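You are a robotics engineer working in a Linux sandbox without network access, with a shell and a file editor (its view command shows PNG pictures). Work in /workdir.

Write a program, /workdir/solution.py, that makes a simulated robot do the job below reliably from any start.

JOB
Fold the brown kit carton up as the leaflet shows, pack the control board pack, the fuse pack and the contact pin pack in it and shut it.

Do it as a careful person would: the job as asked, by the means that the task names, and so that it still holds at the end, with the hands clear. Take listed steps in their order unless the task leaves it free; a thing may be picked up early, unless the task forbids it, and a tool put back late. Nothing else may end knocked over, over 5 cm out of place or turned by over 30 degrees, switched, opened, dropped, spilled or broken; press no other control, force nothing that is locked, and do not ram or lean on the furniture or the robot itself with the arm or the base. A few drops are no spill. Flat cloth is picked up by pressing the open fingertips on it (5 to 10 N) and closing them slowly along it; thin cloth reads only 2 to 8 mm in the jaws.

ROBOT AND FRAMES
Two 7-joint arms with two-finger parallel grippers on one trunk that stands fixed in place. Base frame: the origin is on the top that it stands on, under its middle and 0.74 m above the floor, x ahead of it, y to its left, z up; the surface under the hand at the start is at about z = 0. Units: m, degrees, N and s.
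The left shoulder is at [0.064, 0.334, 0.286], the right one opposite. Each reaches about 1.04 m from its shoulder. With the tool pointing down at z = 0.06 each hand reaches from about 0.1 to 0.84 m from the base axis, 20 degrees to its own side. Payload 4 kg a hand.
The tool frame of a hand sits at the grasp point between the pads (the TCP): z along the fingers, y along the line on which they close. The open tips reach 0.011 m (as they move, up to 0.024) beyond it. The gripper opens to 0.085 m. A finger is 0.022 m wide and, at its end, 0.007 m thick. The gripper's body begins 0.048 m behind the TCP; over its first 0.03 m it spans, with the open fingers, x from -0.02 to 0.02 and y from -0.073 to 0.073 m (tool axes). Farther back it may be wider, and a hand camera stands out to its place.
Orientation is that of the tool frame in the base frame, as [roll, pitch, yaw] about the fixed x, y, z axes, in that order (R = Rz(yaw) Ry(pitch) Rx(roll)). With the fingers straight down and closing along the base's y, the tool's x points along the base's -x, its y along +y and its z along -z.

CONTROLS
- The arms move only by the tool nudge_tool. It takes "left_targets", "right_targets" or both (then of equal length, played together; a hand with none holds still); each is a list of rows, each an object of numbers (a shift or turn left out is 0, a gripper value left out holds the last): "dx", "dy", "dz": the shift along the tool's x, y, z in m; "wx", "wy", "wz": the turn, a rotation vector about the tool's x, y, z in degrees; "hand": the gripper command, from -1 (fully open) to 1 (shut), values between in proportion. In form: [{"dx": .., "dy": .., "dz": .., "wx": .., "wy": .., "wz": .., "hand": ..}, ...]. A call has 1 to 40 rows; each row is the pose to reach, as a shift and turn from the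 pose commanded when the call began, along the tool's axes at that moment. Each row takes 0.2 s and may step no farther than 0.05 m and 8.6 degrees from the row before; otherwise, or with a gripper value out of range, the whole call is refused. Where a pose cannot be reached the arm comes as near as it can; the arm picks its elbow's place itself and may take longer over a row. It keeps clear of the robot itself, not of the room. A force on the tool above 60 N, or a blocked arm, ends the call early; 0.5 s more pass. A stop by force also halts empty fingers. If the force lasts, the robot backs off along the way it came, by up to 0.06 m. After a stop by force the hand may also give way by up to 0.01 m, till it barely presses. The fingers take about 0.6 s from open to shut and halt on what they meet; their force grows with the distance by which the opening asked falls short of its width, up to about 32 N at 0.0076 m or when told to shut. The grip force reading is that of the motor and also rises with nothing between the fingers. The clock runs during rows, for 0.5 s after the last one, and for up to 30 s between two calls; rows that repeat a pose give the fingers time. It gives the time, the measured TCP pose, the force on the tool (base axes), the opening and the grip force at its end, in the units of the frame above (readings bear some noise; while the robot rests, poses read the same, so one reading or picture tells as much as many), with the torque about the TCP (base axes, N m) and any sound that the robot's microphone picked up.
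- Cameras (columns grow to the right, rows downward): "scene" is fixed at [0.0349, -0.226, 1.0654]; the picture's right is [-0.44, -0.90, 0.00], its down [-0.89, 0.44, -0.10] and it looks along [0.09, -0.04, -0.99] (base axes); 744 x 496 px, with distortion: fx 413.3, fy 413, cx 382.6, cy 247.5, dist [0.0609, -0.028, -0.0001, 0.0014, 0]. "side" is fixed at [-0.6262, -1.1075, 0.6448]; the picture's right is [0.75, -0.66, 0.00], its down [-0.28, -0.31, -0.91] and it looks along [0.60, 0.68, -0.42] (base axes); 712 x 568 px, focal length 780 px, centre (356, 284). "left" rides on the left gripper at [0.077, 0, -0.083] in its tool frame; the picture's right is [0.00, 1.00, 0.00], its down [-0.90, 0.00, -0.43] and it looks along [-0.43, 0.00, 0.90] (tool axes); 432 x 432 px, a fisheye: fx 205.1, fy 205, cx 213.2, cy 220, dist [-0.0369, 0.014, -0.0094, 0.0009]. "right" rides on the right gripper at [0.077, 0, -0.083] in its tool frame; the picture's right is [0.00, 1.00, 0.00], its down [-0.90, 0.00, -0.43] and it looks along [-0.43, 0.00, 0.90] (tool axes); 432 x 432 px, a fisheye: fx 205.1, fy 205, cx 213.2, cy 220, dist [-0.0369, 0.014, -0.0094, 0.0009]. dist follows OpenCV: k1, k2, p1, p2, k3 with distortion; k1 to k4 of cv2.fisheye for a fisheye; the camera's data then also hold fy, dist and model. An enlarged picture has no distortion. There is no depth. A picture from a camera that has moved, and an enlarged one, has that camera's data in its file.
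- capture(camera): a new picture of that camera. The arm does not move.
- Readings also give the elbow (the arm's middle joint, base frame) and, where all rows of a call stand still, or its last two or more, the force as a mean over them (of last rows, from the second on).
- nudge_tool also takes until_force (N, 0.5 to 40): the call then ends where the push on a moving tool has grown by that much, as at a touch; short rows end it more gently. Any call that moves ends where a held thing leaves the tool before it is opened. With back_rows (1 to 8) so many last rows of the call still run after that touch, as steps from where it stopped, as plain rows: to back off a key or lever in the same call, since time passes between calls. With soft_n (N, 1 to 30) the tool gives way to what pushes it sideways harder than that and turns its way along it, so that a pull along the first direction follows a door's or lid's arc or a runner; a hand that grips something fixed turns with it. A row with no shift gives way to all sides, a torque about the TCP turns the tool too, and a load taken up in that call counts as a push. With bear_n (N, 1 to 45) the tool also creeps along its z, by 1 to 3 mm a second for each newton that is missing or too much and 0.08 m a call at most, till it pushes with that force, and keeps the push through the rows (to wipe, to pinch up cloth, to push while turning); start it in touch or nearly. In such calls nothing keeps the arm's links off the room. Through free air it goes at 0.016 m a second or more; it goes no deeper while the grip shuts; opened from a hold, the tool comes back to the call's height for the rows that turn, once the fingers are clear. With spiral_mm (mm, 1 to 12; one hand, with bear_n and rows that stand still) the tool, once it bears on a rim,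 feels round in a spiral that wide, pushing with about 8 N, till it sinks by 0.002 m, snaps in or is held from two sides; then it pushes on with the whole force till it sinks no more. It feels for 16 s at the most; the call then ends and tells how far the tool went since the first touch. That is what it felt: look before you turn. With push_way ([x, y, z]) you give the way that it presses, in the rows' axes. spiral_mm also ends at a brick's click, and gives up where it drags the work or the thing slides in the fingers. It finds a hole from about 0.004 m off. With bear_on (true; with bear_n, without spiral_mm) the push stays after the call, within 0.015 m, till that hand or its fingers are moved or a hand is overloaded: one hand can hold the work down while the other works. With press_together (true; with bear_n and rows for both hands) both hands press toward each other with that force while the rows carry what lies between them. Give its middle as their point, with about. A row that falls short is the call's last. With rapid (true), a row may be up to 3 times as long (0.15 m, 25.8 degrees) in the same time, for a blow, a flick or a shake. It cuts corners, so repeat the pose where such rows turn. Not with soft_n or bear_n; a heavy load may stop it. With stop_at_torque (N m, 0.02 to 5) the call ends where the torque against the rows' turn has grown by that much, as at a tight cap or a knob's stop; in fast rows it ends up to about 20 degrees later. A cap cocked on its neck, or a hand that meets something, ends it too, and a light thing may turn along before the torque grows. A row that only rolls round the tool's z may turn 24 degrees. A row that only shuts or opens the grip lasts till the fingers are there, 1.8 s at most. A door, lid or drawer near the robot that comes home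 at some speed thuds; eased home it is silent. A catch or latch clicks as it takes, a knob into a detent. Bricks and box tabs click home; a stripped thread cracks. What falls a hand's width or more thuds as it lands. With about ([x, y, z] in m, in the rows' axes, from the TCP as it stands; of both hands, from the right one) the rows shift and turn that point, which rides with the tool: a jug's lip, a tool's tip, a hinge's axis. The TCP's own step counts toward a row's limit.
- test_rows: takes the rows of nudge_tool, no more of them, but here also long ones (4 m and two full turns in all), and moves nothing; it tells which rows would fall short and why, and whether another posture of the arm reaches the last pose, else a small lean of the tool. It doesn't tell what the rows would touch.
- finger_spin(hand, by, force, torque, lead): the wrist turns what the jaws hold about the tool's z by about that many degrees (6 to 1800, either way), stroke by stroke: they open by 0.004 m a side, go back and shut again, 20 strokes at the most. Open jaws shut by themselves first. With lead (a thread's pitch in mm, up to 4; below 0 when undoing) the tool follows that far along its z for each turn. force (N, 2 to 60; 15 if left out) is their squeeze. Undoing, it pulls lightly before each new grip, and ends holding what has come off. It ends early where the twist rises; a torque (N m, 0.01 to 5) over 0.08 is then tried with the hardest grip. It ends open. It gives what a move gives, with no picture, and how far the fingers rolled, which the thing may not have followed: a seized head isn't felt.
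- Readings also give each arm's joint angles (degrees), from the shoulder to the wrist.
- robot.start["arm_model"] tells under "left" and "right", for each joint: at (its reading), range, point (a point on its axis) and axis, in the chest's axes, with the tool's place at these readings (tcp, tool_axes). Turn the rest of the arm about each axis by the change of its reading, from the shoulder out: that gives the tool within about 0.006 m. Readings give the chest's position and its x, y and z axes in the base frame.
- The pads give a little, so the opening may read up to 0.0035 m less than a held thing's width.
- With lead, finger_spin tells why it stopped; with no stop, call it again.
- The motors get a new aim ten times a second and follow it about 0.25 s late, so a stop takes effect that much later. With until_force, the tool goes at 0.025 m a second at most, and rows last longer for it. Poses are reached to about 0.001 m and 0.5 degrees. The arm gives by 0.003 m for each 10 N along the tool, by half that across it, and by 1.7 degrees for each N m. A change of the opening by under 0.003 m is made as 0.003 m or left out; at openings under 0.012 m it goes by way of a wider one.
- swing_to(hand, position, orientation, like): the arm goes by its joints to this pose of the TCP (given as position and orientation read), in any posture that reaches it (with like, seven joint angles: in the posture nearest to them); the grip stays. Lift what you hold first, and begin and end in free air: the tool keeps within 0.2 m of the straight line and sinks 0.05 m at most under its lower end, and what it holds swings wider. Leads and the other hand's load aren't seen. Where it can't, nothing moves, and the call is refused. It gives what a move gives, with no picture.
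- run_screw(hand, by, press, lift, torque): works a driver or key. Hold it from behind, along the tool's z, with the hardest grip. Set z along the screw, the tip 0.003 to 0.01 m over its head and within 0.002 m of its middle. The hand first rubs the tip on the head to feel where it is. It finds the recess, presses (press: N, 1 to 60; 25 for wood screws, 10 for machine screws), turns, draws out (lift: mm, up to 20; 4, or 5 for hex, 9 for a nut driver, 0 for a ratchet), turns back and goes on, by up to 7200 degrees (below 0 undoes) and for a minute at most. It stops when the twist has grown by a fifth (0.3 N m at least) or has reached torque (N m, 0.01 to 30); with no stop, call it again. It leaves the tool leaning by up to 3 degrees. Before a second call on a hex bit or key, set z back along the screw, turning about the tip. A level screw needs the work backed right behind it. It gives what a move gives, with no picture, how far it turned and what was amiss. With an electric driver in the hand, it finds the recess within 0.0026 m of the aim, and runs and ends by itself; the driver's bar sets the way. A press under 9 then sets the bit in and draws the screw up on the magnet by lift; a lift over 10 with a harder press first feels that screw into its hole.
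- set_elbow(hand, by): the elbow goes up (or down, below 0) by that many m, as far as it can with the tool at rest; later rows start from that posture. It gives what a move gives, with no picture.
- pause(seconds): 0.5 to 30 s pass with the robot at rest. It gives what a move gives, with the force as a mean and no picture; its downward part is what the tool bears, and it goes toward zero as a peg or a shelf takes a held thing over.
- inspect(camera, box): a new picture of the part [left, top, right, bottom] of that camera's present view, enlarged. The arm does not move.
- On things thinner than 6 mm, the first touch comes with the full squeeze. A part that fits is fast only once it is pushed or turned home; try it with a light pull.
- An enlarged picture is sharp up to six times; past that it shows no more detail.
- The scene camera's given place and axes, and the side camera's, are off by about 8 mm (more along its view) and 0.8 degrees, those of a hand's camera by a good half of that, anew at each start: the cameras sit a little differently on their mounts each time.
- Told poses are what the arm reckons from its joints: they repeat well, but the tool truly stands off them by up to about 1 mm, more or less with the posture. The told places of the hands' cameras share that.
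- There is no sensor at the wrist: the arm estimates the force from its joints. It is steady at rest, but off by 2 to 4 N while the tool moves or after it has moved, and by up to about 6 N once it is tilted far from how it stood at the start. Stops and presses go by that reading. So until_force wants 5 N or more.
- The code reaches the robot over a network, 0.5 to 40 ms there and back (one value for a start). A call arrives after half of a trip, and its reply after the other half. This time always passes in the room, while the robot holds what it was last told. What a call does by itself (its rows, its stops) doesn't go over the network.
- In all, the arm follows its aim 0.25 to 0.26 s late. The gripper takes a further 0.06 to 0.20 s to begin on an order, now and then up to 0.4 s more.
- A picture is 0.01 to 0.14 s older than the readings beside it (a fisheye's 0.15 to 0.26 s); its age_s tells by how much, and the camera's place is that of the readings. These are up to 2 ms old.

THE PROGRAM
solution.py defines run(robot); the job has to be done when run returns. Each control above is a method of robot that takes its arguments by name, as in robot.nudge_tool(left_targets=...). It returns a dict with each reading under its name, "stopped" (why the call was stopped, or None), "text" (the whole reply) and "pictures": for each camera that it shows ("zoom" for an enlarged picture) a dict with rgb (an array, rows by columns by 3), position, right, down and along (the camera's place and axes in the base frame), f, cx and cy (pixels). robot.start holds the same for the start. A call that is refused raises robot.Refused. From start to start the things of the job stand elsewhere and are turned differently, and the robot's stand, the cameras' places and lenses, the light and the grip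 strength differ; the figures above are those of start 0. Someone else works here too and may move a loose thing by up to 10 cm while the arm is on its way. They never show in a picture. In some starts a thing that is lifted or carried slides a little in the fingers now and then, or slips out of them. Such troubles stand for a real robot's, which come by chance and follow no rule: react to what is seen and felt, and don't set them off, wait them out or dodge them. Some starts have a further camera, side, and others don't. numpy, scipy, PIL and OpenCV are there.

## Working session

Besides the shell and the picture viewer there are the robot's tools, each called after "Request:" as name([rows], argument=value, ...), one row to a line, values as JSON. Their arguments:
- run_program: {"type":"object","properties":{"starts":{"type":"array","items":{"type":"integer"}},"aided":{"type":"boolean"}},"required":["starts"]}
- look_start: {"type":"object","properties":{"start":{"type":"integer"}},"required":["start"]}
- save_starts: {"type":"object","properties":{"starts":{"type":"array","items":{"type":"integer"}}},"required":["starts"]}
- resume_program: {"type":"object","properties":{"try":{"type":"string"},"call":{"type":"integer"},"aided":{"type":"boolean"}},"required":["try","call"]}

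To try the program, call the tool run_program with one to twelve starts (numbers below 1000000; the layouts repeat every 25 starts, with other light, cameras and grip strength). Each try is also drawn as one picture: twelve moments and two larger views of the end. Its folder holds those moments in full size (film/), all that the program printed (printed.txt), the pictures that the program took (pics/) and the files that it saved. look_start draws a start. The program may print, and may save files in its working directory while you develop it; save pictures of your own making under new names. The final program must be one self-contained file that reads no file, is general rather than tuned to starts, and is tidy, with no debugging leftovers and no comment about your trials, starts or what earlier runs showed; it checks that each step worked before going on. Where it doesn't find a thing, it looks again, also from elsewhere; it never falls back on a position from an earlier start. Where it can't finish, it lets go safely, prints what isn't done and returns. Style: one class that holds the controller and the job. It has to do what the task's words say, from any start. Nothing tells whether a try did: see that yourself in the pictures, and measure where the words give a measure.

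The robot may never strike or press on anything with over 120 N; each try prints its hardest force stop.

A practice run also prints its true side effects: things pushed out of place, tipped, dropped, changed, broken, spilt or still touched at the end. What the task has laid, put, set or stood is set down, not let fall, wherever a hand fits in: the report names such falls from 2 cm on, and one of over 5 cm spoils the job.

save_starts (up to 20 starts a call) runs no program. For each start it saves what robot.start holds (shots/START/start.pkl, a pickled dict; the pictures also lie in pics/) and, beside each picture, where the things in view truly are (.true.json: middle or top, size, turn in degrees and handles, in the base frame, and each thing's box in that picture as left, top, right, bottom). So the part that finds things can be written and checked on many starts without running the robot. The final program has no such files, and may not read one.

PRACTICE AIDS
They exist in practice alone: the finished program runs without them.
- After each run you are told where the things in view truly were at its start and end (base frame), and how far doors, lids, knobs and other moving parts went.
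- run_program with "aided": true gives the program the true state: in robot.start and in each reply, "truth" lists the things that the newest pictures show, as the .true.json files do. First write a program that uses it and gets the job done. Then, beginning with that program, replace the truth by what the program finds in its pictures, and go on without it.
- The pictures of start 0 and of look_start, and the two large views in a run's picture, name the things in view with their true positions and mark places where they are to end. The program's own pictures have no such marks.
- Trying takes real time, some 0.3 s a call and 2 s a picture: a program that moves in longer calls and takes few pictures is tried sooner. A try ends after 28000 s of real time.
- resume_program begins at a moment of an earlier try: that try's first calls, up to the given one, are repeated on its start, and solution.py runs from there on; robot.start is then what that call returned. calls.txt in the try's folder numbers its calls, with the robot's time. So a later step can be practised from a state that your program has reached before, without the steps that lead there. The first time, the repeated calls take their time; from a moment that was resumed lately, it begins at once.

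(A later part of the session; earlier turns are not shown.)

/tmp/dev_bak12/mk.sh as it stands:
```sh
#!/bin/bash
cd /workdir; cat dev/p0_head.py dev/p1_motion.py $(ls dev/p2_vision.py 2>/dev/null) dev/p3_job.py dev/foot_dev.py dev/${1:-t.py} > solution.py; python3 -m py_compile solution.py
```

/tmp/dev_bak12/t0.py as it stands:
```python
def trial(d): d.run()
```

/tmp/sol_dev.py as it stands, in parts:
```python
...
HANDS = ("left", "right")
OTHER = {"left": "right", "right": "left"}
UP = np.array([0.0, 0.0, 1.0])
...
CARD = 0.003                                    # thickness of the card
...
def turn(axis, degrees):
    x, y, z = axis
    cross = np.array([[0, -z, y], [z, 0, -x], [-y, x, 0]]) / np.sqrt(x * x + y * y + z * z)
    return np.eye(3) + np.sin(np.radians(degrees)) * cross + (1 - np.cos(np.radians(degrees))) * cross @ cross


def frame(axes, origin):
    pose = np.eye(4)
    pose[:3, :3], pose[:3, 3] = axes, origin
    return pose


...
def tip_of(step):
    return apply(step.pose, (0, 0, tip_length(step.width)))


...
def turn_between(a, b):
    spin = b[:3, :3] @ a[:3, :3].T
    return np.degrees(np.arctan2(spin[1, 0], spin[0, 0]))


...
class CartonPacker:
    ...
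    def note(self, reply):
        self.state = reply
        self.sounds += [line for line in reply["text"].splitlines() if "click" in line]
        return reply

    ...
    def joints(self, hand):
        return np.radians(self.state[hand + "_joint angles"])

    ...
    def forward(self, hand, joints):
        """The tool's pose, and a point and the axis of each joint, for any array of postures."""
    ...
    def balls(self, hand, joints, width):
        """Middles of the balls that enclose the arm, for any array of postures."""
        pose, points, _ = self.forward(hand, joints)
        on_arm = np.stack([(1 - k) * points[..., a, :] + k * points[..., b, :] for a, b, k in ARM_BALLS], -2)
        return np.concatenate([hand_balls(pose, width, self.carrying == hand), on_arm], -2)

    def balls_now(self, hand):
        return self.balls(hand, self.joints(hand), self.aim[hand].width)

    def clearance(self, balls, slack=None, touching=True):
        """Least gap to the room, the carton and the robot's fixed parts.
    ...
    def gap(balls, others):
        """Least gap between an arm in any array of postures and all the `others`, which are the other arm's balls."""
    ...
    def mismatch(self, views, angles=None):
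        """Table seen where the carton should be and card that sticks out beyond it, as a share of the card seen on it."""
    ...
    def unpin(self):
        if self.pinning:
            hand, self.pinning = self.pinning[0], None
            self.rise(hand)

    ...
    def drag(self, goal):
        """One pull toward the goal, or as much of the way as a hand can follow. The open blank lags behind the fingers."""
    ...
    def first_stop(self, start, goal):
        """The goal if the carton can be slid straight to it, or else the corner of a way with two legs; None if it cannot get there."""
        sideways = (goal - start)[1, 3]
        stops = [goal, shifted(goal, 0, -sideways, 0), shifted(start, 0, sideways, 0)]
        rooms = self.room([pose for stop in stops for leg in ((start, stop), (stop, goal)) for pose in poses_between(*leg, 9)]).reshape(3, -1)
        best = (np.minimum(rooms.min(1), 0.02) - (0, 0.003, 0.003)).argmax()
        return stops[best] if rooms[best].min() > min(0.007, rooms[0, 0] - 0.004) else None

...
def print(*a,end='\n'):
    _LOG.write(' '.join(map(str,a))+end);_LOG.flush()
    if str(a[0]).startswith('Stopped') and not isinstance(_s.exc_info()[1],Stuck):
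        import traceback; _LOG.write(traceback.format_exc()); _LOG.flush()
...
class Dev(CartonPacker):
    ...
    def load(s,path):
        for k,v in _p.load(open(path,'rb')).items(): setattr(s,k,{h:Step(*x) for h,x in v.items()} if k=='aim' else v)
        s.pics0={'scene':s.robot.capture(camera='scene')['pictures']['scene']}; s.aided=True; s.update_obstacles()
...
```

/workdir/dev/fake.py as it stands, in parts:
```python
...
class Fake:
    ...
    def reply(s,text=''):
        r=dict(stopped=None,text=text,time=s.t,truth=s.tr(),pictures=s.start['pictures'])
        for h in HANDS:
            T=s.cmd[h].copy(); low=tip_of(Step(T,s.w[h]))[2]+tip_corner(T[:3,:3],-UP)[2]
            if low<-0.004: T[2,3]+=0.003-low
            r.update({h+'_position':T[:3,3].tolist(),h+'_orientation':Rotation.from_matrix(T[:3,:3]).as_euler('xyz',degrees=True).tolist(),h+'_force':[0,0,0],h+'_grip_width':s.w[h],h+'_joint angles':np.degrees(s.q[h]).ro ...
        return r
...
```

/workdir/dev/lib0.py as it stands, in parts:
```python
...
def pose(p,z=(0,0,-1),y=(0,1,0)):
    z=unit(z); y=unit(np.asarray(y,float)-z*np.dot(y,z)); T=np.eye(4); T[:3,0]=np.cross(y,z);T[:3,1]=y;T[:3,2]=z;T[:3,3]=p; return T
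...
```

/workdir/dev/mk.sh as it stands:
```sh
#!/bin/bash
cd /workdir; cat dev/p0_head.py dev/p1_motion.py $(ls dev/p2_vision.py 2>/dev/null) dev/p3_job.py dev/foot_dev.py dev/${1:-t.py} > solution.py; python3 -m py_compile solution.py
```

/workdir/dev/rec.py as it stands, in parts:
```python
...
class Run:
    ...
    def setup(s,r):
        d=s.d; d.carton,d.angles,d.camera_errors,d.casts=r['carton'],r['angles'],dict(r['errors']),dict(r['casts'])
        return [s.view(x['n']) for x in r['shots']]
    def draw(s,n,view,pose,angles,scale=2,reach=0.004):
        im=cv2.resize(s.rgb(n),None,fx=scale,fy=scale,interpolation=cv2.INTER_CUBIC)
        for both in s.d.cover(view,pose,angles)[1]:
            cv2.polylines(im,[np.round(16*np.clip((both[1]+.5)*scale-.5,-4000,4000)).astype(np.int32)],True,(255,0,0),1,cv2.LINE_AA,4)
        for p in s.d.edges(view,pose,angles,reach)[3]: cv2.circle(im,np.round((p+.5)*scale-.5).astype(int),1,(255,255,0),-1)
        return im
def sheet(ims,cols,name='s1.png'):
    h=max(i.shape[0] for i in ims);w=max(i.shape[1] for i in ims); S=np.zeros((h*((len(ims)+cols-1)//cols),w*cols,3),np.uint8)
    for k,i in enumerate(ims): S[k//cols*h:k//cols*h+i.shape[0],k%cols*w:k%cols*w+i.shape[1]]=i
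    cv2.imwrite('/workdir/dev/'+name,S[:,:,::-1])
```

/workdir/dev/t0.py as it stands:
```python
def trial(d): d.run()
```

```bash
cd /workdir/dev; sed -n 66,116p p3_job.py; sed -n 458,690p p3_job.py
```

```text
    def unpin(self):
        if self.pinning:
            hand, self.pinning = self.pinning[0], None
            self.rise(hand)

    def rise(self, hand, height=0.09):
        now = self.aim[hand]
        self.play({hand: [moved(now, max(0.015, height - tip_of(now)[2]) * UP)]}, 0.025)

    def pair(self, fold, without=()):
        """The best way for both arms to make a fold: (cost, the working arm's plan, the pinning arm's plan).

        There is no plan for the pinning arm if it can stay as it is.
        """
        best = (np.inf, None, None)
        for work in fold.works(fold.name) if self.mount_gap(apply(self.carton, self.swept(fold.after))) > 0 else ():
            self.update_obstacles((*without, *work.moving))
            moves = [move._replace(cost=move.cost * (1 + 2 * self.setbacks)) for move in work.moves]
            plans = [plan for plan in self.plans(moves) if plan.cost < best[0] - 0.5]
            self.update_obstacles(without)
            if plans and self.pinning and any(self.pinning[1] == pin.tag for pin in work.pins):
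                holder = self.balls_now(self.pinning[0])
                cost, plan = self.best_beside(plans, OTHER[self.pinning[0]], [holder], best[0])
                if plan and self.clearance(holder, 0.005, work.by_rim) > 0:
                    best = (cost, plan, None)
            if plans and best[0] > plans[0].cost + 1:
                hands = {OTHER[plan.move.hand] for plan in plans}
                fresh = self.best_pair(plans, self.plans([pin for pin in work.pins if pin.hand in hands], 0.005, work.by_rim))
                best = fresh if fresh[0] < best[0] - 0.5 else best
        self.update_obstacles()
        return best

    def stage(self, plan, pin):
        """Pins the carton and brings the other hand to the start of its move. Tells whether all is ready for it."""
        self.planned = self.carton
        if pin:
            self.unpin()
            self.take_up(pin, plan)
            self.track()
            if apart(self.carton, self.planned) > 0.015:
                return False
            self.pin(pin.move)
        elif not self.travel(plan.move.hand, plan.joints[0], plan.move.steps[0].width):
            return False
        self.track()
        return bool(self.pinning) and apart(self.carton, self.planned) < 0.015

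    def corrected(self, step):
        """A planned step, moved along with what the carton has moved since."""
        return Step(self.carton @ np.linalg.inv(self.planned) @ step.pose, step.width)

    # ------------------------------------------------------------------ making room

    def drag_moves(self, goal):
        """The open fingertips bear on a flat panel and take the carton along to the goal.

        They can turn it only while it slides, so on a short way they rub it to and fro.
        They slip on it, and must not run into a folded ear, wing or flap by that.
        """
        rubs = int((0.012 * abs(turn_between(self.carton, goal)) - np.linalg.norm((goal - self.carton)[:2, 3])) / 0.036 + 0.8)
        poses = poses_between(self.carton, goal, max(5, 2 * rubs + 1))
        if rubs > 0:
            poses = [shifted(pose, *(0.018 * np.sin(k * np.pi / 2) * pose[:2, 1]), 0) for k, pose in enumerate(poses)]
        spots, height = [(0, 0.03, self.across, 0.1), (0, -0.03, self.across, 0.2)], CARD
        if self.angles["back"] < 5:
            spots += [(0, 0.1, self.across, 0), (0, 0.2, self.lengthwise, 0.3)]
            spots += [(u, 0.02, self.lengthwise, 0.3) for u in (-0.04, 0.04)]
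            spots += [(0, v, self.across, 0.3) for v in (0.17, 0.22) if self.angles["near wing"] < 5]
        elif self.angles["lid"] > 80:
            spots, height = [(0, 0.04, self.across, 0)], 0.0495
        elif self.packed:
            spots, height = [(0, -0.02, self.across, 0)], CARD + 0.019
        moves, card = [], self.carton_points()
        raised = card[card[:, 2] > height + 0.007]
        loose = [name for name in PANELS if name.split()[-1] in ("ear", "wing", "flap") and self.angles[name] > 30 and height == CARD]
        loose = self.carton_points(without=[name for name in PANELS if name not in loose])
        for (u, v, way, cost), sign, lean in product(spots, (1, -1), (0, -14, 14, -28, 28)):
            axes = tool_axes(sign * way, lean * np.cross(way, UP))
            down = np.linalg.inv(self.carton) @ tip_at(self.at(u, v, height + FINGER_WIDTH / 2 * abs(axes[2, 0])), axes, WIDE).pose
            path = [Step(pose @ down, WIDE) for pose in poses]
            slipped = [moved(path[0], share * (goal - self.carton)[:3, 3]) for share in (0.1, 0.25)]
            if (self.inland[cells([apply(step.pose, (0, y, 0)) for step in path for y in (-0.046, 0.046)])].min() > 0.005
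                    and hand_gap([moved(path[0], rise * UP) for rise in (0, 0.025, 0.05)], raised) > 0.006 and hand_gap(slipped, loose) > 0):
                moves += [Move(hand, [moved(path[0], 0.08 * UP), *path, moved(path[-1], 0.08 * UP)], cost + (lean / 25) ** 2, goal) for hand in HANDS]
        return moves

    def drag(self, goal):
        """One pull toward the goal, or as much of the way as a hand can follow. The open blank lags behind the fingers."""
        self.unpin()
        self.planned, parts = self.carton, [toward(self.carton, goal, share) for share in (1 if self.angles["lid"] > 80 else 1.15, 0.75, 0.4)]
        self.update_obstacles(without=(*PANELS, *self.packed))
        plan = next((plans[0] for part in parts if (plans := self.lone_plans(self.drag_moves(part), 0.005))), None)
        self.update_obstacles()
        if not plan:
            raise Stuck("no hand can draw the carton to where there is room")
        self.make_way(plan)
        self.take_up(plan)
        self.track()
        if apart(self.carton, self.planned) > 0.012:
            return
        hand, (_, *path, _) = plan.move.hand, plan.move.steps
        self.play({hand: [moved(path[0], 0.008 * UP)]}, 0.025)
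        sink = 0.003
        for _ in range(3):
            self.play({hand: [moved(path[0], -sink * UP)]}, 0.004)
            missing = 0.003 - self.lag(hand)[2]
            if abs(missing) < 0.0008:
                break
            sink += missing
        self.play({hand: [moved(step, -sink * UP) for step in path]}, 0.008)
        self.play({hand: [tip_at(tip_of(path[-1]) + height * UP, path[-1].pose[:3, :3], width)
                          for height, width in ((0.008, WIDE), (0.012, 0.055), (0.08, 0.055))]}, 0.015)
        self.carton = toward(self.carton, plan.move.tag, 0.8)
        self.track()

    def swept(self, after):
        """Points of the carton, in its own frame, at several moments of a fold that leaves these angles."""
        return np.concatenate([self.carton_points(np.eye(4), angles={
            **self.angles, **{name: (1 - k) * self.angles[name] + k * angle for name, angle in after.items()}}) for k in (0, 0.4, 0.7, 1)])

    def mount_gap(self, points):
        """How far those of the points that are off the table keep from the robot's fixed parts."""
        points, mounts = points[(points[:, 2] > 0.02) & (points[:, 0] < 0.15)], self.mounts[self.mounts[:, 2] < 0.2]
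        return (np.linalg.norm(points[:, None] - mounts[:, :3], axis=-1) - mounts[:, 3]).min(initial=1)

    def room(self, poses):
        """How far the carton keeps, at each of these poses, from the things that have to stay and from the robot."""
        shape, things = self.carton_points(np.eye(4)), distance_to(np.concatenate([apply(self.leaflet, LEAFLET_BASE), self.clutter]))
        return np.array([min(things[cells(points)].min(), self.mount_gap(points) + 0.01) for points in (apply(pose, shape) for pose in poses)])

    def first_stop(self, start, goal):
        """The goal if the carton can be slid straight to it, or else the corner of a way with two legs; None if it cannot get there."""
        sideways = (goal - start)[1, 3]
        stops = [goal, shifted(goal, 0, -sideways, 0), shifted(start, 0, sideways, 0)]
        rooms = self.room([pose for stop in stops for leg in ((start, stop), (stop, goal)) for pose in poses_between(*leg, 9)]).reshape(3, -1)
        best = (np.minimum(rooms.min(1), 0.02) - (0, 0.003, 0.003)).argmax()
        return stops[best] if rooms[best].min() > min(0.007, rooms[0, 0] - 0.004) else None

    def stations(self, after):
        """The poses that leave room for a fold, and how unhandy each is. The less room there is, the closer they are set."""
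        side, shape, swept = np.sign(self.lengthwise[1]), self.carton_points(np.eye(4))[::2], self.swept(after)
        mounts = self.mounts[self.mounts[:, 2] < 0.03]

        def cost(pose):
            into_mounts = (mounts[:, 3] - np.linalg.norm(apply(pose, shape)[:, None, :2] - mounts[:, :2], axis=-1)).max()
            return (30 * abs(pose[0, 3] - 0.24) + 8 * abs(side * pose[1, 3] + 0.075) + 4 * abs(pose[1, 0])
                    + 20 * max(0.0, into_mounts) + 5 * apart(pose, self.carton) - 0.5 * (pose is self.carton))

        for pitch, yaws in ((0.04, (0, -12, 12)), (0.01, (0, -12, 12, -22, 22))):
            grid = [frame(turn(UP, yaw) @ np.diag([1, side, 1]), (x, side * y, CARD / 2))
                    for x, y, yaw in product(np.arange(0.09, 0.29, 0.015), np.arange(-0.195, 0.17, pitch), yaws)]
            poses = [pose for pose, room in zip(grid, self.room(grid))
                     if self.inland[cells(pose[:3, 3])] > 0.055 and room > 0.009 and self.mount_gap(apply(pose, swept)) > 0.008]
            if len(poses) > 55:
                break
        poses += [self.carton] * bool(self.mount_gap(apply(self.carton, swept)) > 0)
        return poses, np.array([cost(pose) for pose in poses])

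    def station_for(self, fold):
        """The handiest pose in which the arms can make the fold, once the packs are out of the way."""
        here, pinning, found = self.carton, self.pinning, []
        poses, costs = self.stations(fold.after)
        places, order, self.pinning = np.reshape(poses, (-1, 4, 4))[:, :2, 3], costs.copy(), None
        for tried in range(min(90, len(poses))):
            k = order.argmin()
            self.carton, order[k] = poses[k], np.inf
            order += 1.5 * np.exp(-(((places - places[k]) / (0.02, 0.06)) ** 2).sum(1))
            cost = np.inf if self.first_stop(here, self.carton) is None else self.pair(fold, tuple(self.packs))[0]
            found += [(cost + 0.4 * costs[k], cost, k)] * bool(cost < np.inf)
            if found and min(found)[1] < FAIR + tried / 6:
                break
        self.carton, self.pinning = here, pinning
        self.update_obstacles()
        if not found:
            raise Stuck("there is no place where both hands reach the carton")
        return poses[min(found)[2]]

    def slide_to(self, goal):
        """Sets the packs that are in the way aside, and slides the carton to the goal."""
        for _ in range(7):
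            stop = self.first_stop(self.carton, goal)
            stop = goal if stop is None else stop
            swept = np.concatenate([self.carton_points(pose) for pose in poses_between(self.carton, stop, 8)])
            for name in list(self.packs):
                if cKDTree(swept[:, :2]).query(self.pack_points(name)[:, :2])[0].min() < 0.05:
                    self.set_aside(name, swept)
            if apart(self.carton, goal) < 0.008:
                return
            self.drag(stop)

    def make_room(self, fold):
        """Brings the carton to where the arms can make the fold, unless it lies there. Gives the two arms' plans."""
        cost, plan, pin = self.pair(fold)
        for limit in (FAIR + 1, FAIR + 8, np.inf)[bool(self.packed):]:
            if cost < limit:
                break
            self.slide_to(self.station_for(fold))
            cost, plan, pin = self.pair(fold)
        if plan is None:
            raise Stuck("the two hands cannot both reach the carton")
        return plan, pin

    # ------------------------------------------------------------------ the leaflet

    def leaflet_moves(self, goal):
        """A hand pinches the top corner on its own side, with its wrist out to that side and off the wall, and slides the leaflet."""
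        moves, down = [], unit(LEAFLET[1] - LEAFLET[2])
        for (hand, corner), sign, degrees in product(zip(HANDS, LEAFLET[2:]), (1, -1), (45, 65, 85)):
            inward = unit(corner * (0, -1, 0))
            closing = np.cross(down, inward)
            along = turn(closing, degrees) @ down
            axes = np.column_stack([np.cross(sign * closing, along), sign * closing, along])

            def at_corner(pose, depth, width):
                return Step(pose @ tip_at(corner + 0.014 * (down + inward) + depth * along, axes).pose, width)

            shift = apply(np.linalg.inv(self.leaflet) @ goal, corner) - corner
            moves.append(move_of(hand, [
                ([at_corner(self.leaflet, depth, 0.04) for depth in (-0.07, 0.016)], 0.01), ([at_corner(self.leaflet, 0.016, 0.0)], 0.01),
                ([at_corner(pose, 0.016, 0.0) for pose in poses_between(self.leaflet, goal, 5)], 0.005),
                ([at_corner(goal, -0.07, 0.03)], 0.01)], 10 * (shift @ inward - np.linalg.norm(shift))))
        return moves

    def slide_leaflet(self, goal):
        """Slides the leaflet toward the goal, in several pulls if a hand cannot follow all the way."""
        self.unpin()
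        for _ in range(4):
            self.update_obstacles(without=("leaflet",))
            plans = next(filter(None, (self.plans(self.leaflet_moves(toward(self.leaflet, goal, share))) for share in (1, 0.8, 0.6, 0.4))), None)
            self.update_obstacles()
            if not plans or apart(self.leaflet, goal, 0.21) < 0.024:
                break
            hand, (reach, pinch, slide, _) = plans[0].move.hand, plans[0].move.tag
            self.park(OTHER[hand], plans[0].balls)
            self.take_up(plans[0])
            last = self.leaflet
            if self.play({hand: reach.steps}, reach.pace) and self.play({hand: pinch.steps}, pinch.pace):
                self.play({hand: slide.steps}, slide.pace)
                self.leaflet = self.aim[hand].pose @ np.linalg.inv(pinch.steps[0].pose) @ last
            self.grip(hand, 0.03)
            self.play({hand: [moved(self.aim[hand], -0.086 * self.aim[hand].pose[:3, 2])]}, 0.01)
            self.update_obstacles()
            self.track_leaflet(last)

    def set_leaflet_back(self):
        """Slides the leaflet back to the wall if it stands in the arms' working space, and along the wall if that is too near."""
        back, offset = self.wall
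        middle = apply(self.leaflet, (LEAFLET_DEPTH / 2, 0, 0))
        goal = frame(np.column_stack([back, np.cross(UP, back), UP]), middle + (offset - 0.022 - LEAFLET_DEPTH - middle @ back) * back)
        if back[0] > 0 and apart(self.leaflet, goal) > 0.06:
            self.slide_leaflet(goal)
        if back[0] > 0 and goal[0, 3] < 0.385:
            things, ends = distance_to(np.concatenate([self.clutter, *map(self.pack_points, self.packs)])), []
            for way in (1, -1):
                end, edge = shifted(goal, *(-0.006 * back[:2]), 0), LEAFLET_BASE[way * LEAFLET_BASE[:, 1] > 0.2] + (0, 0.02 * way, 0)
                while way * end[1, 3] < 0.43 and np.minimum(things - 0.012, self.inland)[cells(apply(end, edge))].min() > 0:
                    end = end @ on_table(0, 0.01 * way, 0)
                ends.append(end)
            self.slide_leaflet(max(ends, key=lambda end: abs(end[1, 3])))

    def set_carton_clear(self):
        """Draws the shut carton away from the robot's fixed parts, and out of the leaflet's way back."""
        swept = distance_to(np.concatenate([apply(pose, LEAFLET_BASE) for pose in poses_between(self.leaflet, self.leaflet_home, 20)]))

        def room(pose):
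            points = self.carton_points(pose)
            return min(swept[cells(points)].min() + 0.012, self.mount_gap(points))

        if room(self.carton) < 0.014:
            self.slide_to(min(self.stations({})[0], default=self.carton,
                              key=lambda pose: apart(pose, self.carton) + 30 * max(0.0, 0.022 - room(pose))))

    def restore_leaflet(self):
        """Slides the leaflet back into its place, or as near to it as the carton allows."""
        if apart(self.leaflet, self.leaflet_home) > 0.015:
            carton = distance_to(self.carton_points())
            way = [pose for pose in poses_between(self.leaflet, self.leaflet_home, 20) if carton[cells(apply(pose, LEAFLET_BASE))].min() > 0.004]
            self.slide_leaflet(way[-1] if way else self.leaflet)
        if apart(self.leaflet, self.leaflet_home) > 0.04:
            raise Stuck("the leaflet does not get back to its place")

    # ------------------------------------------------------------------ the packs

    def grasp_moves(self, name, poses, grips, spare):
```

```bash
cd /workdir/runs; for f in 079* 081* 082* 086*; do grep -A3 "== back" $f/log.txt | grep -E "== back|'back'" | cut -c1-170 | awk -v f=$f '{printf "%s | ", (/== back/ ? f" "$6" "$7" "$8" "$12" "$13" "$14 : substr($0,index($0,"{"),48)" "$4)} END{print ""}'; done | cut -c1-250; cd ../dev; grep -n "def travel" -B2 -A45 p1_motion.py | head -120
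```

```text
079_start55 r -0.0 0.3 -0.05,-0.04 0.3 -0.0 | {'back': (34, 33), 'lid': (0, 4), 'flap': (55, 2 BADVISION | 

079_start64 l 0.0 -0.3 -0.04,-0.08 -0.0 0.6 | {'back': (38, 37), 'lid': (-7, -5)} shots5 track | 
079_start66 l 0.0 -0.3 -0.04,-0.08 -0.0 0.6 | {'back': (39, 38), 'lid': (-2, 0), 'far wing': ( track | 

079_start71 l 0.0 -0.3 -0.04,-0.08 -0.0 0.6 | {'back': (38, 38), 'lid': (-3, 0)} shots5 track | 
079_start73 l 0.0 -0.3 -0.04,-0.08 -0.0 0.6 | {'back': (37, 38), 'lid': (-1, 0), 'far wing': ( track | 

079_start81 r -0.0 -0.3 -0.04,-0.08 0.0 0.6 | {'back': (35, 38), 'lid': (0, 0), 'far wing': (9 track | 

079_start92 l -0.0 -0.3 -0.04,-0.08 0.0 0.6 | {'back': (41, 38), 'lid': (-5, 0), 'far wing': ( track | 
079_start95 r -0.0 0.3 0.04,-0.08 -0.2 0.6 | {'back': (31, 34), 'lid': (10, 6)} shots5 track | 
081_start102 r -0.0 0.3 -0.04,-0.08 -0.0 0.5 | {'back': (42, 38), 'lid': (-7, 0), 'flap': (57,  track | 
081_start104 r 0.0 -0.3 -0.04,-0.08 -0.0 0.6 | {'back': (39, 38), 'lid': (-3, 0)} shots5 track | 
081_start105 r -0.0 0.3 -0.05,-0.04 0.3 -0.0 | {'back': (36, 36), 'lid': (0, 1), 'far wing': (9 track | 
081_start106 r 0.0 0.3 -0.04,-0.08 0.0 0.5 | {'back': (37, 37), 'lid': (0, -1), 'far wing': ( track | 
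081_start108 r 0.0 0.3 0.04,-0.08 -0.2 0.6 | {'back': (45, 37), 'lid': (-24, -11), 'flap': (5 track | {'back': (45, 37), 'lid': (-24, -11)}  track | 
081_start110 r 0.0 0.3 0.04,-0.08 0.0 0.6 | {'back': (29, 37), 'lid': (11, 0)} shots5 track | {'back': (30, 37), 'lid': (10, 0)}  track | 
081_start111 r 0.0 0.3 -0.04,-0.08 0.0 0.5 | {'back': (39, 36), 'lid': (-2, 4), 'far wing': ( track | 
081_start113 r 0.0 0.3 -0.04,-0.08 0.0 0.5 | {'back': (34, 34), 'lid': (3, 3), 'far wing': (9 track | 
081_start114 l 0.0 -0.3 -0.04,-0.08 -0.0 0.6 | {'back': (37, 37), 'lid': (-5, -5), 'far wing':  track | 
081_start120 r -0.0 0.3 0.04,-0.08 -0.0 0.6 | {'back': (48, 38), 'lid': (-15, 0)} shots5 track | {'back': (47, 38)}  track | 
081_start122 r 0.0 -0.3 -0.04,-0.08 -0.0 0.6 | {'back': (38, 37), 'lid': (-1, -1), 'far wing':  track | 
081_start150 r -0.0 0.3 0.04,-0.08 -0.2 0.6 | {'back': (39, 36), 'lid': (-4, -1)} shots5 track | 
082_start101 l -0.0 -0.3 -0.04,-0.08 0.0 0.6 | {'back': (38, 38), 'lid': (-2, -1)} shots5 track | 

082_start107 l -0.0 -0.3 -0.04,-0.08 0.0 0.6 | {'back': (42, 38), 'lid': (-6, 0), 'far wing': ( track | 
082_start109 r 0.0 0.0 -0.05,-0.04 0.3 -0.0 | {'back': (35, 36), 'lid': (0, -1), 'far wing': ( moved5 | 
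082_start112 l 0.0 0.3 -0.04,-0.08 0.0 0.5 | {'back': (37, 38), 'lid': (0, 0), 'far wing': (9 track | 
082_start115 l 0.0 -0.3 -0.04,-0.08 -0.0 0.6 | {'back': (36, 37), 'lid': (-2, -1), 'flap': (56, track | 
082_start116 r -0.0 0.3 -0.05,-0.04 0.0 0.3 | {'back': (29, 38), 'lid': (10, 0), 'far wing': ( track | {'back': (30, 38)}  track | 
082_start117 l 0.0 -0.3 -0.04,-0.08 -0.0 0.6 | {'back': (38, 38), 'lid': (-4, 0), 'flap': (60,  moved6 | 

082_start119 r 0.0 0.3 -0.04,-0.08 0.0 0.5 | {'back': (36, 37), 'lid': (1, -1), 'far wing': ( BADVISION | 
082_start123 l -0.0 -0.3 -0.04,-0.08 0.0 0.6 | {'back': (38, 38), 'lid': (-3, 0)} shots5 track | 
082_start124 l -0.0 -0.3 -0.04,-0.08 0.0 0.6 | {'back': (39, 38), 'lid': (-4, 0), 'far wing': ( track | 
086_start153 l -0.0 -0.3 -0.04,-0.08 0.0 0.6 | {'back': (1, -1), 'lid': (40, 42), 'far wing': ( moved17 | 086_start153 l 0.0 0.2 -0.04,-0.08 0.0 0.6 | {'back': (1, 0), 'lid': (39, 42), 'far wing': (9 moved19 | 086_start153 l 0.0 0.2 -0.04,-0.08 0.0 0
086_start158 r -0.0 0.3 0.04,-0.08 -0.0 0.6 | {'back': (25, 37), 'lid': (15, -1), 'flap': (55, track | 086_start158 r -0.0 0.2 0.04,-0.08 -0.2 0.6 | {'back': (23, 37), 'lid': (14, -1), 'flap': (54, track | {'back': (37, 39), 'lid': (2, 0), 'flap': (5
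086_start161 r 0.0 0.0 -0.04,-0.08 -0.0 0.5 | {'back': (44, 38), 'lid': (-8, 0), 'far wing': ( track | {'back': (44, 38)}  track | 
086_start164 l 0.0 -0.3 -0.04,-0.08 -0.0 0.6 | {'back': (28, 38), 'lid': (11, 0), 'far wing': ( track | {'back': (30, 38)}  track | 
086_start167 l 0.0 -0.3 -0.04,-0.08 -0.0 0.6 | {'back': (37, 38), 'lid': (0, 0)} shots5 track | 
086_start169 r -0.0 0.3 -0.04,-0.08 -0.0 0.5 | {'back': (35, 36), 'lid': (0, -1), 'far wing': ( track | 

086_start171 l -0.0 -0.3 -0.04,-0.08 0.0 0.6 | {'back': (44, 33), 'lid': (8, 22), 'far wing': ( track | {'back': (45, 33)}  track | 
086_start172 r 0.0 0.3 -0.04,-0.08 0.0 0.5 | {'back': (39, 37), 'lid': (-5, 0), 'far wing': ( track | 
086_start175 r -0.0 0.3 0.04,-0.08 -0.2 0.6 | {'back': (38, 37), 'lid': (-1, -1)} shots5 track | 
086_start185 r 0.0 0.3 0.04,-0.08 0.0 0.6 | {'back': (28, 38), 'lid': (12, -1)} shots5 track | {'back': (28, 38), 'lid': (11, -1)}  track | 

353-        return None
354-
355:    def travel(self, hand, goal, width=None):
356-        """Brings the arm to a posture through free air. Tells whether it got there."""
357-        width = self.aim[hand].width if width is None else width
358-        for attempt in range(3):
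359-            if np.abs(goal - self.joints(hand)).max() < 0.02:
360-                break
361-            find = partial(self.route, hand, goal, max(width, self.aim[hand].width) if width else 0.0, not attempt)
362-            route = self.carrying == hand and (find(ceiling=0.2) or find(ceiling=0.32)) or find()
363-            if route is None:
364-                return False
365-            if not width and self.aim[hand].width:
366-                self.grip(hand, 0.0)
367-            if all(self.swing_in_parts(hand, joints) for joints in route):
368-                break
369-        else:
370-            return False
371-        if abs(width - self.aim[hand].width) > 1e-4:
372-            self.grip(hand, width)
373-        return True
374-
375-    def swing_in_parts(self, hand, goal):
376-        """Short swings keep to the straight way between the postures."""
377-        start = self.joints(hand)
378-        parts = int(np.abs((goal - start) * (1, 1, 1, 1, 0.5, 0.7, 0.2)).max() / 0.7) + 1
379-        return all(self.swing(hand, joints) for joints in np.linspace(start, goal, parts + 1)[1:])
380-
381-    def park(self, hand, *others):
382-        """Takes the arm up and out to its own side, clear of the other arm's coming postures."""
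383-        postures = np.radians([(bearing, shoulder, 0, elbow, 0, 180 - shoulder - elbow, 0)
384-                               for bearing in (-10, -35, -60, -90, 15) for shoulder, elbow in ((10, 85), (0, 80))])
385-        postures[:, 6] = self.joints(hand)[6]
386-        balls = self.balls(hand, postures, self.aim[hand].width)
387-        room = np.minimum(self.clearance(balls), self.gap(balls, [self.balls_now(OTHER[hand]), *(one for more in others for one in more)]) - 0.05)
388-        order = np.argsort(np.abs(postures - self.joints(hand)).max(1) + 50 * np.clip(0.03 - room, 0, None))
389-        return any(self.travel(hand, postures[k]) for k in order[:4])
390-
391-    def make_way(self, plan):
392-        """Moves the other arm aside if it stands where this plan's arm has to work."""
393-        other = OTHER[plan.move.hand]
394-        if self.gap(plan.balls, self.balls_now(other)).min() < 0.05:
395-            self.park(other, plan.balls)
396-
397-    def take_up(self, *plans):
398-        """Brings each plan's arm to its first posture, moving an arm that is in the way aside."""
399-        def arrive(plan):
400-            return self.travel(plan.move.hand, plan.joints[0], plan.move.steps[0].width)
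```

```bash
cd /workdir/runs/086_start210; sed -n '310,336p' calls.txt | cut -c1-200; ls state*; cd /workdir/dev; sed -n 262,354p p1_motion.py; sed -n 397,440p p1_motion.py
```

```text
310 563.8 s nudge_tool
311 569.4 s pause
312 571.7 s nudge_tool
313 572.7 s pause
314 572.7 s capture
315 573.7 s pause
316 573.7 s capture
317 579.5 s nudge_tool
318 593.3 s nudge_tool
319 603.9 s swing_to
320 607.7 s swing_to
321 611.5 s swing_to
322 614.0 s swing_to
323 615.8 s nudge_tool
324 618.3 s nudge_tool
325 619.8 s nudge_tool
326 627.7 s nudge_tool
327 629.4 s nudge_tool
328 631.6 s nudge_tool
329 633.9 s swing_to
330 635.7 s swing_to
331 636.7 s pause
332 636.7 s capture
333 637.7 s pause
334 637.7 s capture
335 638.9 s nudge_tool
state156.pkl
state221.pkl
state244.pkl
state316.pkl
            free = self.clearance(balls, slack, touching).min(1)
            room = np.degrees(np.minimum(track - arm["low"], arm["high"] - track).min((1, 2)))
            cost = (np.array([own[k].cost for k in which]) + 2 * np.clip(1 - room / 15, 0, 1) ** 2
                    + 3 * np.clip(1 - free / 0.03, 0, 1) ** 2 + 0.15 * np.abs(np.diff(track, axis=1)).max(2).sum(1)
                    + 0.1 * np.abs(track[:, 0] - self.joints(hand)).max(1)
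                    + 0.3 * np.abs(track[:, :, 2]).max(1) ** 2 + 0.2 * np.abs(track[:, :, 4]).max(1) ** 2)
            kept = {}
            for k in np.argsort(cost):
                alike = kept.setdefault(which[k], [])
                if free[k] > 0.003 and len(alike) < 3 and all(np.abs(track[k, 0] - other).max() > 0.3 for other in alike):
                    alike.append(track[k, 0])
                    found.append(Plan(own[which[k]], track[k], balls[k], cost[k]))
        return sorted(found, key=lambda plan: plan.cost)

    def lone_plans(self, moves, slack=0.012):
        """Plans for one hand, which leave the other arm room to stand upright."""
        upright = {hand: self.balls(hand, np.zeros(7), 0.0) for hand in HANDS}
        return [plan for plan in self.plans(moves, slack) if self.gap(plan.balls, upright[OTHER[plan.move.hand]]).min() > 0.02]

    def best_beside(self, plans, hand, others, limit=np.inf):
        """The best of this hand's plans while the other arm takes these postures: (cost, plan)."""
        plans, best = [plan for plan in plans if plan.move.hand == hand], (limit, None)
        for first in range(0, len(plans), 60):
            batch = plans[first:first + 60]
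            if batch[0].cost >= best[0]:
                break
            balls = np.array([plan.balls for plan in batch])
            gap = self.gap(balls, others).min(1)
            costs = np.where(gap > 0.012, 3 * np.clip(1 - gap / 0.05, 0, 1) ** 2, np.inf) + [plan.cost for plan in batch]
            if costs.min() < best[0]:
                best = (costs.min(), batch[int(costs.argmin())])
        return best

    def best_pair(self, firsts, seconds):
        """The best two plans that the two arms can carry out side by side: (cost, first, second)."""
        best = (np.inf, None, None)
        for hand in HANDS:
            for first in [plan for plan in firsts if plan.move.hand == hand][:16]:
                cost, second = self.best_beside(seconds, OTHER[hand], first.balls, best[0] - first.cost)
                if second:
                    best = (cost + first.cost, first, second)
        return best

    def route(self, hand, goal, width, direct, ceiling=None):
        """Postures to swing through to the goal, clear of everything; None if there are none.

        Given a ceiling, the load stays under it, and over places from which it could be picked up again.
        """
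        arm, start, others = self.arms[hand], self.joints(hand), self.balls_now(OTHER[hand])

        def free(joints):
            balls = self.balls(hand, joints, width)
            gaps, load = [self.clearance(balls), self.gap(balls, others) - 0.01], balls[..., LOAD_BALLS, :].mean(-2)
            if ceiling:
                gaps += [self.inland[cells(load)] - 0.005, self.open[cells(load)] - 0.005, ceiling - load[..., 2]]
            return np.stack(gaps, -1)

        def least(joints, end, at_end):
            way = np.abs(joints - end).max(-1, keepdims=True)
            return np.minimum(at_end + 0.3 * way, np.maximum(at_end, 0) + 0.04 * way)

        def clear(a, b):
            joints = a[..., None, :] + np.linspace(0, 1, 17)[:, None] * (b - a)[..., None, :]
            need = np.minimum(0.025, np.minimum(least(joints, start, at_start), least(joints, goal, at_goal)))
            return (free(joints) > need).all((-2, -1))

        at_start, at_goal = free(np.array([start, goal])) - 0.004
        if at_goal[1] < -0.004:
            return None
        if direct and clear(start, goal):
            return [goal]
        trees = [[start]], [[goal]]          # the ways found so far from either end
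        between, bias = np.linspace(start, goal, 60), np.array([0, 0.5, 0, 0.3, 0, 0, 0]) * (not ceiling)
        if ceiling:
            between[::3, 1:6], between[1::3, 1:6] = np.radians([(25, 0, 135, 0, 38), (12, 0, 130, 0, 55)])      # the arm drawn in
        for spread in (0.08, 0.15, 0.3) * 5 if ceiling else (0.15, 0.3, 0.5) * 4:
            seeds = [self.random.choice([way[-1] for way in ways], 40) for ways in trees] + [between]
            vias = np.concatenate(seeds) + spread * (self.random.normal(size=(140, 7)) - bias)
            vias = np.clip(vias, arm["low"] + 0.1, arm["high"] - 0.1)
            vias, links = vias[free(vias).min(-1) > 0.02], []
            for ways in trees if len(vias) else ():
                ends = np.array([way[-1] for way in ways])
                nearest = np.linalg.norm(vias[:, None] - ends, axis=-1).argmin(1)
                links.append({k: [*ways[nearest[k]], vias[k]] for k in np.flatnonzero(clear(ends[nearest], vias))})
                ways += links[-1].values()
            whole = [way[:-1] + links[1][k][::-1] for k, way in links[0].items() if k in links[1]] if links else []
            if whole:
                way = min(whole, key=lambda way: np.abs(np.diff(way, axis=0)).max(1).sum())
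                for k in range(len(way) - 2, 0 if direct else 1, -1):
                    way = way[:k] + way[k + int(clear(way[k - 1], way[k + 1])):]
                return way[1:]
        return None

    def take_up(self, *plans):
        """Brings each plan's arm to its first posture, moving an arm that is in the way aside."""
        def arrive(plan):
            return self.travel(plan.move.hand, plan.joints[0], plan.move.steps[0].width)

        if all(arrive(plan) for plan in plans) or all(arrive(plan) for plan in plans[::-1]):
            return
        for plan in plans:
            other = OTHER[plan.move.hand]
            if (not self.pinning or self.pinning[0] != other) and self.park(other, plan.balls[:1]):
                if arrive(plan) and all(arrive(rest) for rest in plans):
                    return
        raise Stuck("an arm finds no free way to its work")
```

```bash
cd /workdir/dev; cat rec.py v3.py | head -80; grep -n "def follow" -A42 p2_vision.py; grep -n "def guess_lid" -A22 p2_vision.py; grep -n "def find_carton" -A32 p2_vision.py
```

```text
import sys,time; sys.path.insert(0,'/workdir/dev')
from fake import *
np.set_printoptions(precision=2,suppress=True,linewidth=200)
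class Run:
    def __init__(s,D):
        s.D=D=D if D[0]=='/' else '/workdir/runs/'+D
        calls=[int(l.split()[0]) for l in open(D+'/calls.txt') if l.split()[-1] in('capture','inspect')] if os.path.exists(D+'/calls.txt') else None
        F=sorted([f[:-4] for f in glob.glob(D+'/pics/*.png') if not os.path.basename(f).startswith('000') and os.path.exists(f[:-4]+'.json')],key=lambda f:int(os.path.basename(f).split('_')[0]))
        s.file=dict(zip(calls,F)); s.calls=calls; s.records=pickle.load(open(D+'/records.pkl','rb')) if os.path.exists(D+'/records.pkl') else []
        s.d=CartonPacker(Fake(0)); s.d.look=None
    def view(s,n):
        f=s.file[n]; return s.d.view_of(f.split('_')[-1],load(f))
    def rgb(s,n): return load(s.file[n])['rgb']
    def setup(s,r):
        d=s.d; d.carton,d.angles,d.camera_errors,d.casts=r['carton'],r['angles'],dict(r['errors']),dict(r['casts'])
        return [s.view(x['n']) for x in r['shots']]
    def draw(s,n,view,pose,angles,scale=2,reach=0.004):
        im=cv2.resize(s.rgb(n),None,fx=scale,fy=scale,interpolation=cv2.INTER_CUBIC)
        for both in s.d.cover(view,pose,angles)[1]:
            cv2.polylines(im,[np.round(16*np.clip((both[1]+.5)*scale-.5,-4000,4000)).astype(np.int32)],True,(255,0,0),1,cv2.LINE_AA,4)
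        for p in s.d.edges(view,pose,angles,reach)[3]: cv2.circle(im,np.round((p+.5)*scale-.5).astype(int),1,(255,255,0),-1)
        return im
def sheet(ims,cols,name='s1.png'):
    h=max(i.shape[0] for i in ims);w=max(i.shape[1] for i in ims); S=np.zeros((h*((len(ims)+cols-1)//cols),w*cols,3),np.uint8)
    for k,i in enumerate(ims): S[k//cols*h:k//cols*h+i.shape[0],k%cols*w:k%cols*w+i.shape[1]]=i
    cv2.imwrite('/workdir/dev/'+name,S[:,:,::-1])
from rec import *
R=Run(sys.argv[1]); ims=[]
for n in eval(sys.argv[2]):
    r=next(r for r in R.records if any(x['n']==n for x in r['shots'])); R.setup(r)
    pose,ang=r['truth'] if len(sys.argv)<4 else r['got']; ims.append(R.draw(n,R.view(n),pose,{**r['got'][1],**ang},2 if len(eval(sys.argv[2]))<3 else 1.2))
sheet(ims,2 if len(ims)<3 else 3)
315:    def follow(self, views, folded):
316-        """Brings the carton's pose up to date, with the creases that were just folded. Tells whether the views bear it out."""
317-        before = (self.carton, self.angles)
318-        angles = self.align(views, *before)[2]
319-        for name in folded:
320-            def doubt(angle):
321-                return self.mismatch(views, {**angles, name: angle}) + abs(angle - angles[name]) / 9000
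322-
323-            self.angles = {**self.angles, name: min([angles[name], *range(-32, max(0, int(angles[name])) + 5, 6)], key=doubt)}
324-        agreeing = self.fit(views, (0.012, 0.006, 0.003, 0.002), dict.fromkeys(folded, 7))
325-        but_one = [self.mismatch(views[:k] + views[k + 1:]) for k in range(len(views)) if len(views) > 2]
326-        if agreeing > 25 and (self.mismatch(views) < 0.04 or min(but_one, default=1) < 0.008):
327-            return True
328-        self.carton, self.angles = before
329-        return False
330-
331-    def track(self, folded=()):
332-        """Looks where the carton is now; if the hands' cameras do not show that, with more and from farther away.
333-
334-        How far an open lid stands up can only be seen from afar.
335-        """
336-        expected, views = self.angles, self.look(*HANDS)
337-        seen = self.follow(views, folded)
338-        if not seen:
339-            views += self.look("scene")
340-            seen = self.follow(views, folded) or self.find_carton(views, 60) and self.follow(views, folded)
341-        if not seen or "lid" in folded and self.angles["lid"] < 80:
342-            self.angles, views = expected, self.look_from_afar()
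343-            if not seen:
344-                self.find_carton(views, 60)
345-            if "lid" in folded:
346-                self.guess_lid(views)
347-            if not self.follow(views, folded) and not self.follow(views, [name for name in PANELS if self.angles.get(name, 0) > 5]):
348-                raise Stuck("the carton is not to be seen as it should be")
349-        self.update_obstacles()
350-
351-    # ------------------------------------------------------------------ the first look
352-
353-    def clear_view(self):
354-        """Takes both arms out to their sides."""
355-        self.unpin()
356-        for hand in HANDS:
357-            self.park(hand, np.tile([0.3, 0.0, 0.5], (1, len(RADII), 1)))
304:    def guess_lid(self, views):
305-        """Back wall and lid may have sprung to any angles, and in a picture the one can make up for the other."""
306-        before = self.carton
307-        mismatch, pose, angles = self.align(views, before, self.angles)
308-        sprung = [{**angles, "back": back, "lid": lid, "flap": 55} for back, lid in product(range(-1, 90, 8), range(-28, 80, 8))]
309-        guesses = [(0.6 * mismatch, pose, angles)]
310-        for start in (before, pose):
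311-            self.carton = start
312-            guesses.append(self.align(views, start, min(sprung, key=partial(self.mismatch, views))))
313-        _, self.carton, self.angles = min(guesses, key=lambda guess: guess[0])
314-
315-    def follow(self, views, folded):
316-        """Brings the carton's pose up to date, with the creases that were just folded. Tells whether the views bear it out."""
317-        before = (self.carton, self.angles)
318-        angles = self.align(views, *before)[2]
319-        for name in folded:
320-            def doubt(angle):
321-                return self.mismatch(views, {**angles, name: angle}) + abs(angle - angles[name]) / 9000
322-
323-            self.angles = {**self.angles, name: min([angles[name], *range(-32, max(0, int(angles[name])) + 5, 6)], key=doubt)}
324-        agreeing = self.fit(views, (0.012, 0.006, 0.003, 0.002), dict.fromkeys(folded, 7))
325-        but_one = [self.mismatch(views[:k] + views[k + 1:]) for k in range(len(views)) if len(views) > 2]
326-        if agreeing > 25 and (self.mismatch(views) < 0.04 or min(but_one, default=1) < 0.008):
84:    def find_carton(self, views, turned=180):
85-        """Looks all over the table for the carton, as it is folded now and turned by so much at most. Tells whether it is in view."""
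86-        upright, angles = frame(self.carton[:3, :3], CARD / 2 * UP), self.angles
87-        probes = [(self.carton_points(upright)[::3], {BROWN: 1, TABLE: -1.5})]
88-        seeds, found = self.seeds(views, BROWN, 0.02, 0.02, 0.15), [(15, self.carton)]
89-        for first in range(-turned, turned, 60) if len(seeds) else ():
90-            self.carton = self.search(views, probes, seeds, np.arange(first, first + 60, 10), 0.02)[0] @ upright
91-            agreeing = self.fit(views, (0.02, 0.01, 0.005), {})
92-            self.angles = angles
93-            found.append((agreeing / (1 + 10 * self.mismatch(views)), self.carton))
94-        best = max(found, key=lambda pair: pair[0])
95-        self.carton = best[1]
96-        return best is not found[0]
97-
98-    def find_pack(self, name, views):
99-        """Looks for a white label in a border of the pack's colour. Tells whether it is in view."""
100-        kind, (length, width, height) = PACKS[name][:2]
101-        ground = {TABLE: -1, BROWN: -1}
102-        probes = [(border(rectangle(length - 0.004, width - 0.004, height), 0.003), {kind: 1.5, **ground}),
103-                  (border(rectangle(0.74 * length, 0.72 * width, height), 0.003), {WHITE: 1, BY_ARM: 1, kind: 0.3, **ground}),
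104-                  (border(rectangle(length + 0.005, width + 0.005, height), 0.004), {TABLE: 0.5, BROWN: 0.5, WHITE: -0.5})]
105-        best = (None, 0.45, None)
106-        for view in views:
107-            seeds = self.seeds([view], kind, height, 0.01, 0.04)
108-            if len(seeds):
109-                found = self.search([view], probes, seeds, np.arange(0, 180, 20), 0.01)
110-                best = max(best, (*found, view), key=lambda entry: entry[1])
111-        pose, _, view = best
112-        if pose is None:
113-            return False
114-        pose[2, 3] = CARD * self.in_carton(pose)
115-        pose = self.centre_on_label(view, pose, length, width, height)
116-        self.packs[name] = shifted(pose, 0, 0, 180 * (abs(turn_between(self.packs.get(name, pose), pose)) > 90))
```

```bash
cd /workdir/dev; export OMP_NUM_THREADS=1 OPENBLAS_NUM_THREADS=1; ./mk.sh t0.py; cat > /tmp/r1.py <<'EOF'
import sys; sys.path.insert(0,'/workdir/dev')
from rec import *
D='/workdir/runs/086_start210'; recs=pickle.load(open(D+'/records.pkl','rb')); sh=recs[-1]['shots'][-1]; print(sh)
f=Fake(10); f.i=10
for h in HANDS: f.q[h]=np.radians(sh['joints'][h]); f.cmd[h]=f.k.forward(h,f.q[h])[0]; f.w[h]=sh['widths'][h]
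d=G['Dev'](f); d.load(D+'/state316.pkl'); d.note(f.reply())
print(d.pinning,{h:tip_of(d.aim[h]) for h in HANDS})
d.unpin(); print({h:tip_of(d.aim[h]) for h in HANDS})
for h in HANDS: print(h,'clear',d.clearance(d.balls_now(h)),'gap',d.gap(d.balls_now(h),d.balls_now(OTHER[h])),np.degrees(d.joints(h)))
goal=frame(turn(UP,-22)@np.diag([1,-1,1]),(.225,-.085,CARD/2))
o=d.route
def route(hand,goal,*a,**k):
    r=o(hand,goal,*a,**k); print('route',hand,np.degrees(goal).round(),r and len(r),'gap at goal',d.gap(d.balls(hand,goal,0.085),d.balls_now(OTHER[hand])),d.clearance(d.balls(hand,goal,0.085))); return r
d.route=route
for seed in range(1):
    try: d.drag(d.first_stop(d.carton,goal))
    except Stuck as e: print(e)
EOF
python3 /tmp/r1.py 2>&1 | cut -c1-220 | tail -40
```

```text
{'n': 316, 'camera': 'right', 'joints': {'left': [67.1, 40.5, -17.2, 88.3, 13.7, 53.5, -69.0], 'right': [108.6, 43.2, 22.3, 124.3, 28.2, 28.9, -137.1]}, 'widths': {'left': np.float64(0.0), 'right': np.float64(0.0)}}
('right', (0.03, -0.045, 0.014)) {'left': array([ 0.17, -0.17,  0.09]), 'right': array([ 0.2 , -0.03, -0.01])}
{'left': array([ 0.17, -0.17,  0.09]), 'right': array([ 0.2 , -0.03,  0.09])}
left clear 0.042985806783426964 gap 0.021232683956623075 [ 67.1  40.5 -17.2  88.3  13.7  53.5 -69. ]
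right clear 0.044111097315969586 gap 0.021232747435569757 [ 108.4   28.3   21.2  121.4   26.8   45.5 -130. ]
route right [  15.    0.    0.   80.    0.  100. -130.] None gap at goal 0.0619423621892929 0.039999999999999994
route right [ -10.    0.    0.   80.    0.  100. -130.] None gap at goal 0.06331095933914184 0.039999999999999994
route right [ -35.   10.    0.   85.    0.   85. -130.] None gap at goal 0.06515028417110443 0.039999999999999994
route right [ -60.   10.    0.   85.    0.   85. -130.] 4 gap at goal 0.07339722752571105 0.039999999999999994
route left [  79.   32.   -0.  108.    0.   40. -149.] 1 gap at goal 0.11500000298023223 0.03884504077356088
```

```bash
cd /workdir/dev; export OMP_NUM_THREADS=1 OPENBLAS_NUM_THREADS=1; cat > /tmp/r2.py <<'EOF'
import sys; sys.path.insert(0,'/workdir/dev')
from rec import *
R=Run('086_start161'); r=R.records[-1]; V=R.setup(r); d=R.d
print([ (x['n'],x['camera']) for x in r['shots']], r['folded']); print({k:round(v) for k,v in r['angles'].items()}); pose,ang=r['truth']; print(ang, pose[:2,3], r['carton'][:2,3], turn_between(r['carton'],pose))
true={**r['angles'],**ang,'back':47.7,'lid':32.7}
d.carton=pose; print('mismatch at truth',[round(d.mismatch([v],true),3) for v in V])
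sheet([R.draw(x['n'],v,pose,true,1.3) for x,v in zip(r['shots'],V)],2)
EOF
python3 /tmp/r2.py 2>&1 | cut -c1-420 | tail
```

```text
[(783, 'left'), (785, 'right'), (787, 'scene'), (793, 'scene'), (795, 'left'), (797, 'right')] ['lid', 'back', 'flap']
{'floor': 0, 'front': 90, 'rim': 80, 'inner': 95, 'back': 45, 'lid': -6, 'flap': 54, 'far side': 92, 'far front ear': 89, 'far back ear': 85, 'far wing': 96, 'near side': 88, 'near front ear': 89, 'near back ear': 85, 'near wing': 97}
{'front': 89.4, 'rim': 85.2, 'inner': 93.9, 'back': 47.7, 'lid': 32.7, 'flap': 52.5, 'far front ear': 89.6, 'far back ear': 85.9, 'far wing': 89.6, 'near front ear': 89.6, 'near wing': 96.2} [ 0.24 -0.12] [ 0.23 -0.13] 6.4439382106886836
mismatch at truth [np.float64(0.703), np.float64(1.297), np.float64(0.232), np.float64(0.005), np.float64(1.0), np.float64(0.004)]
```

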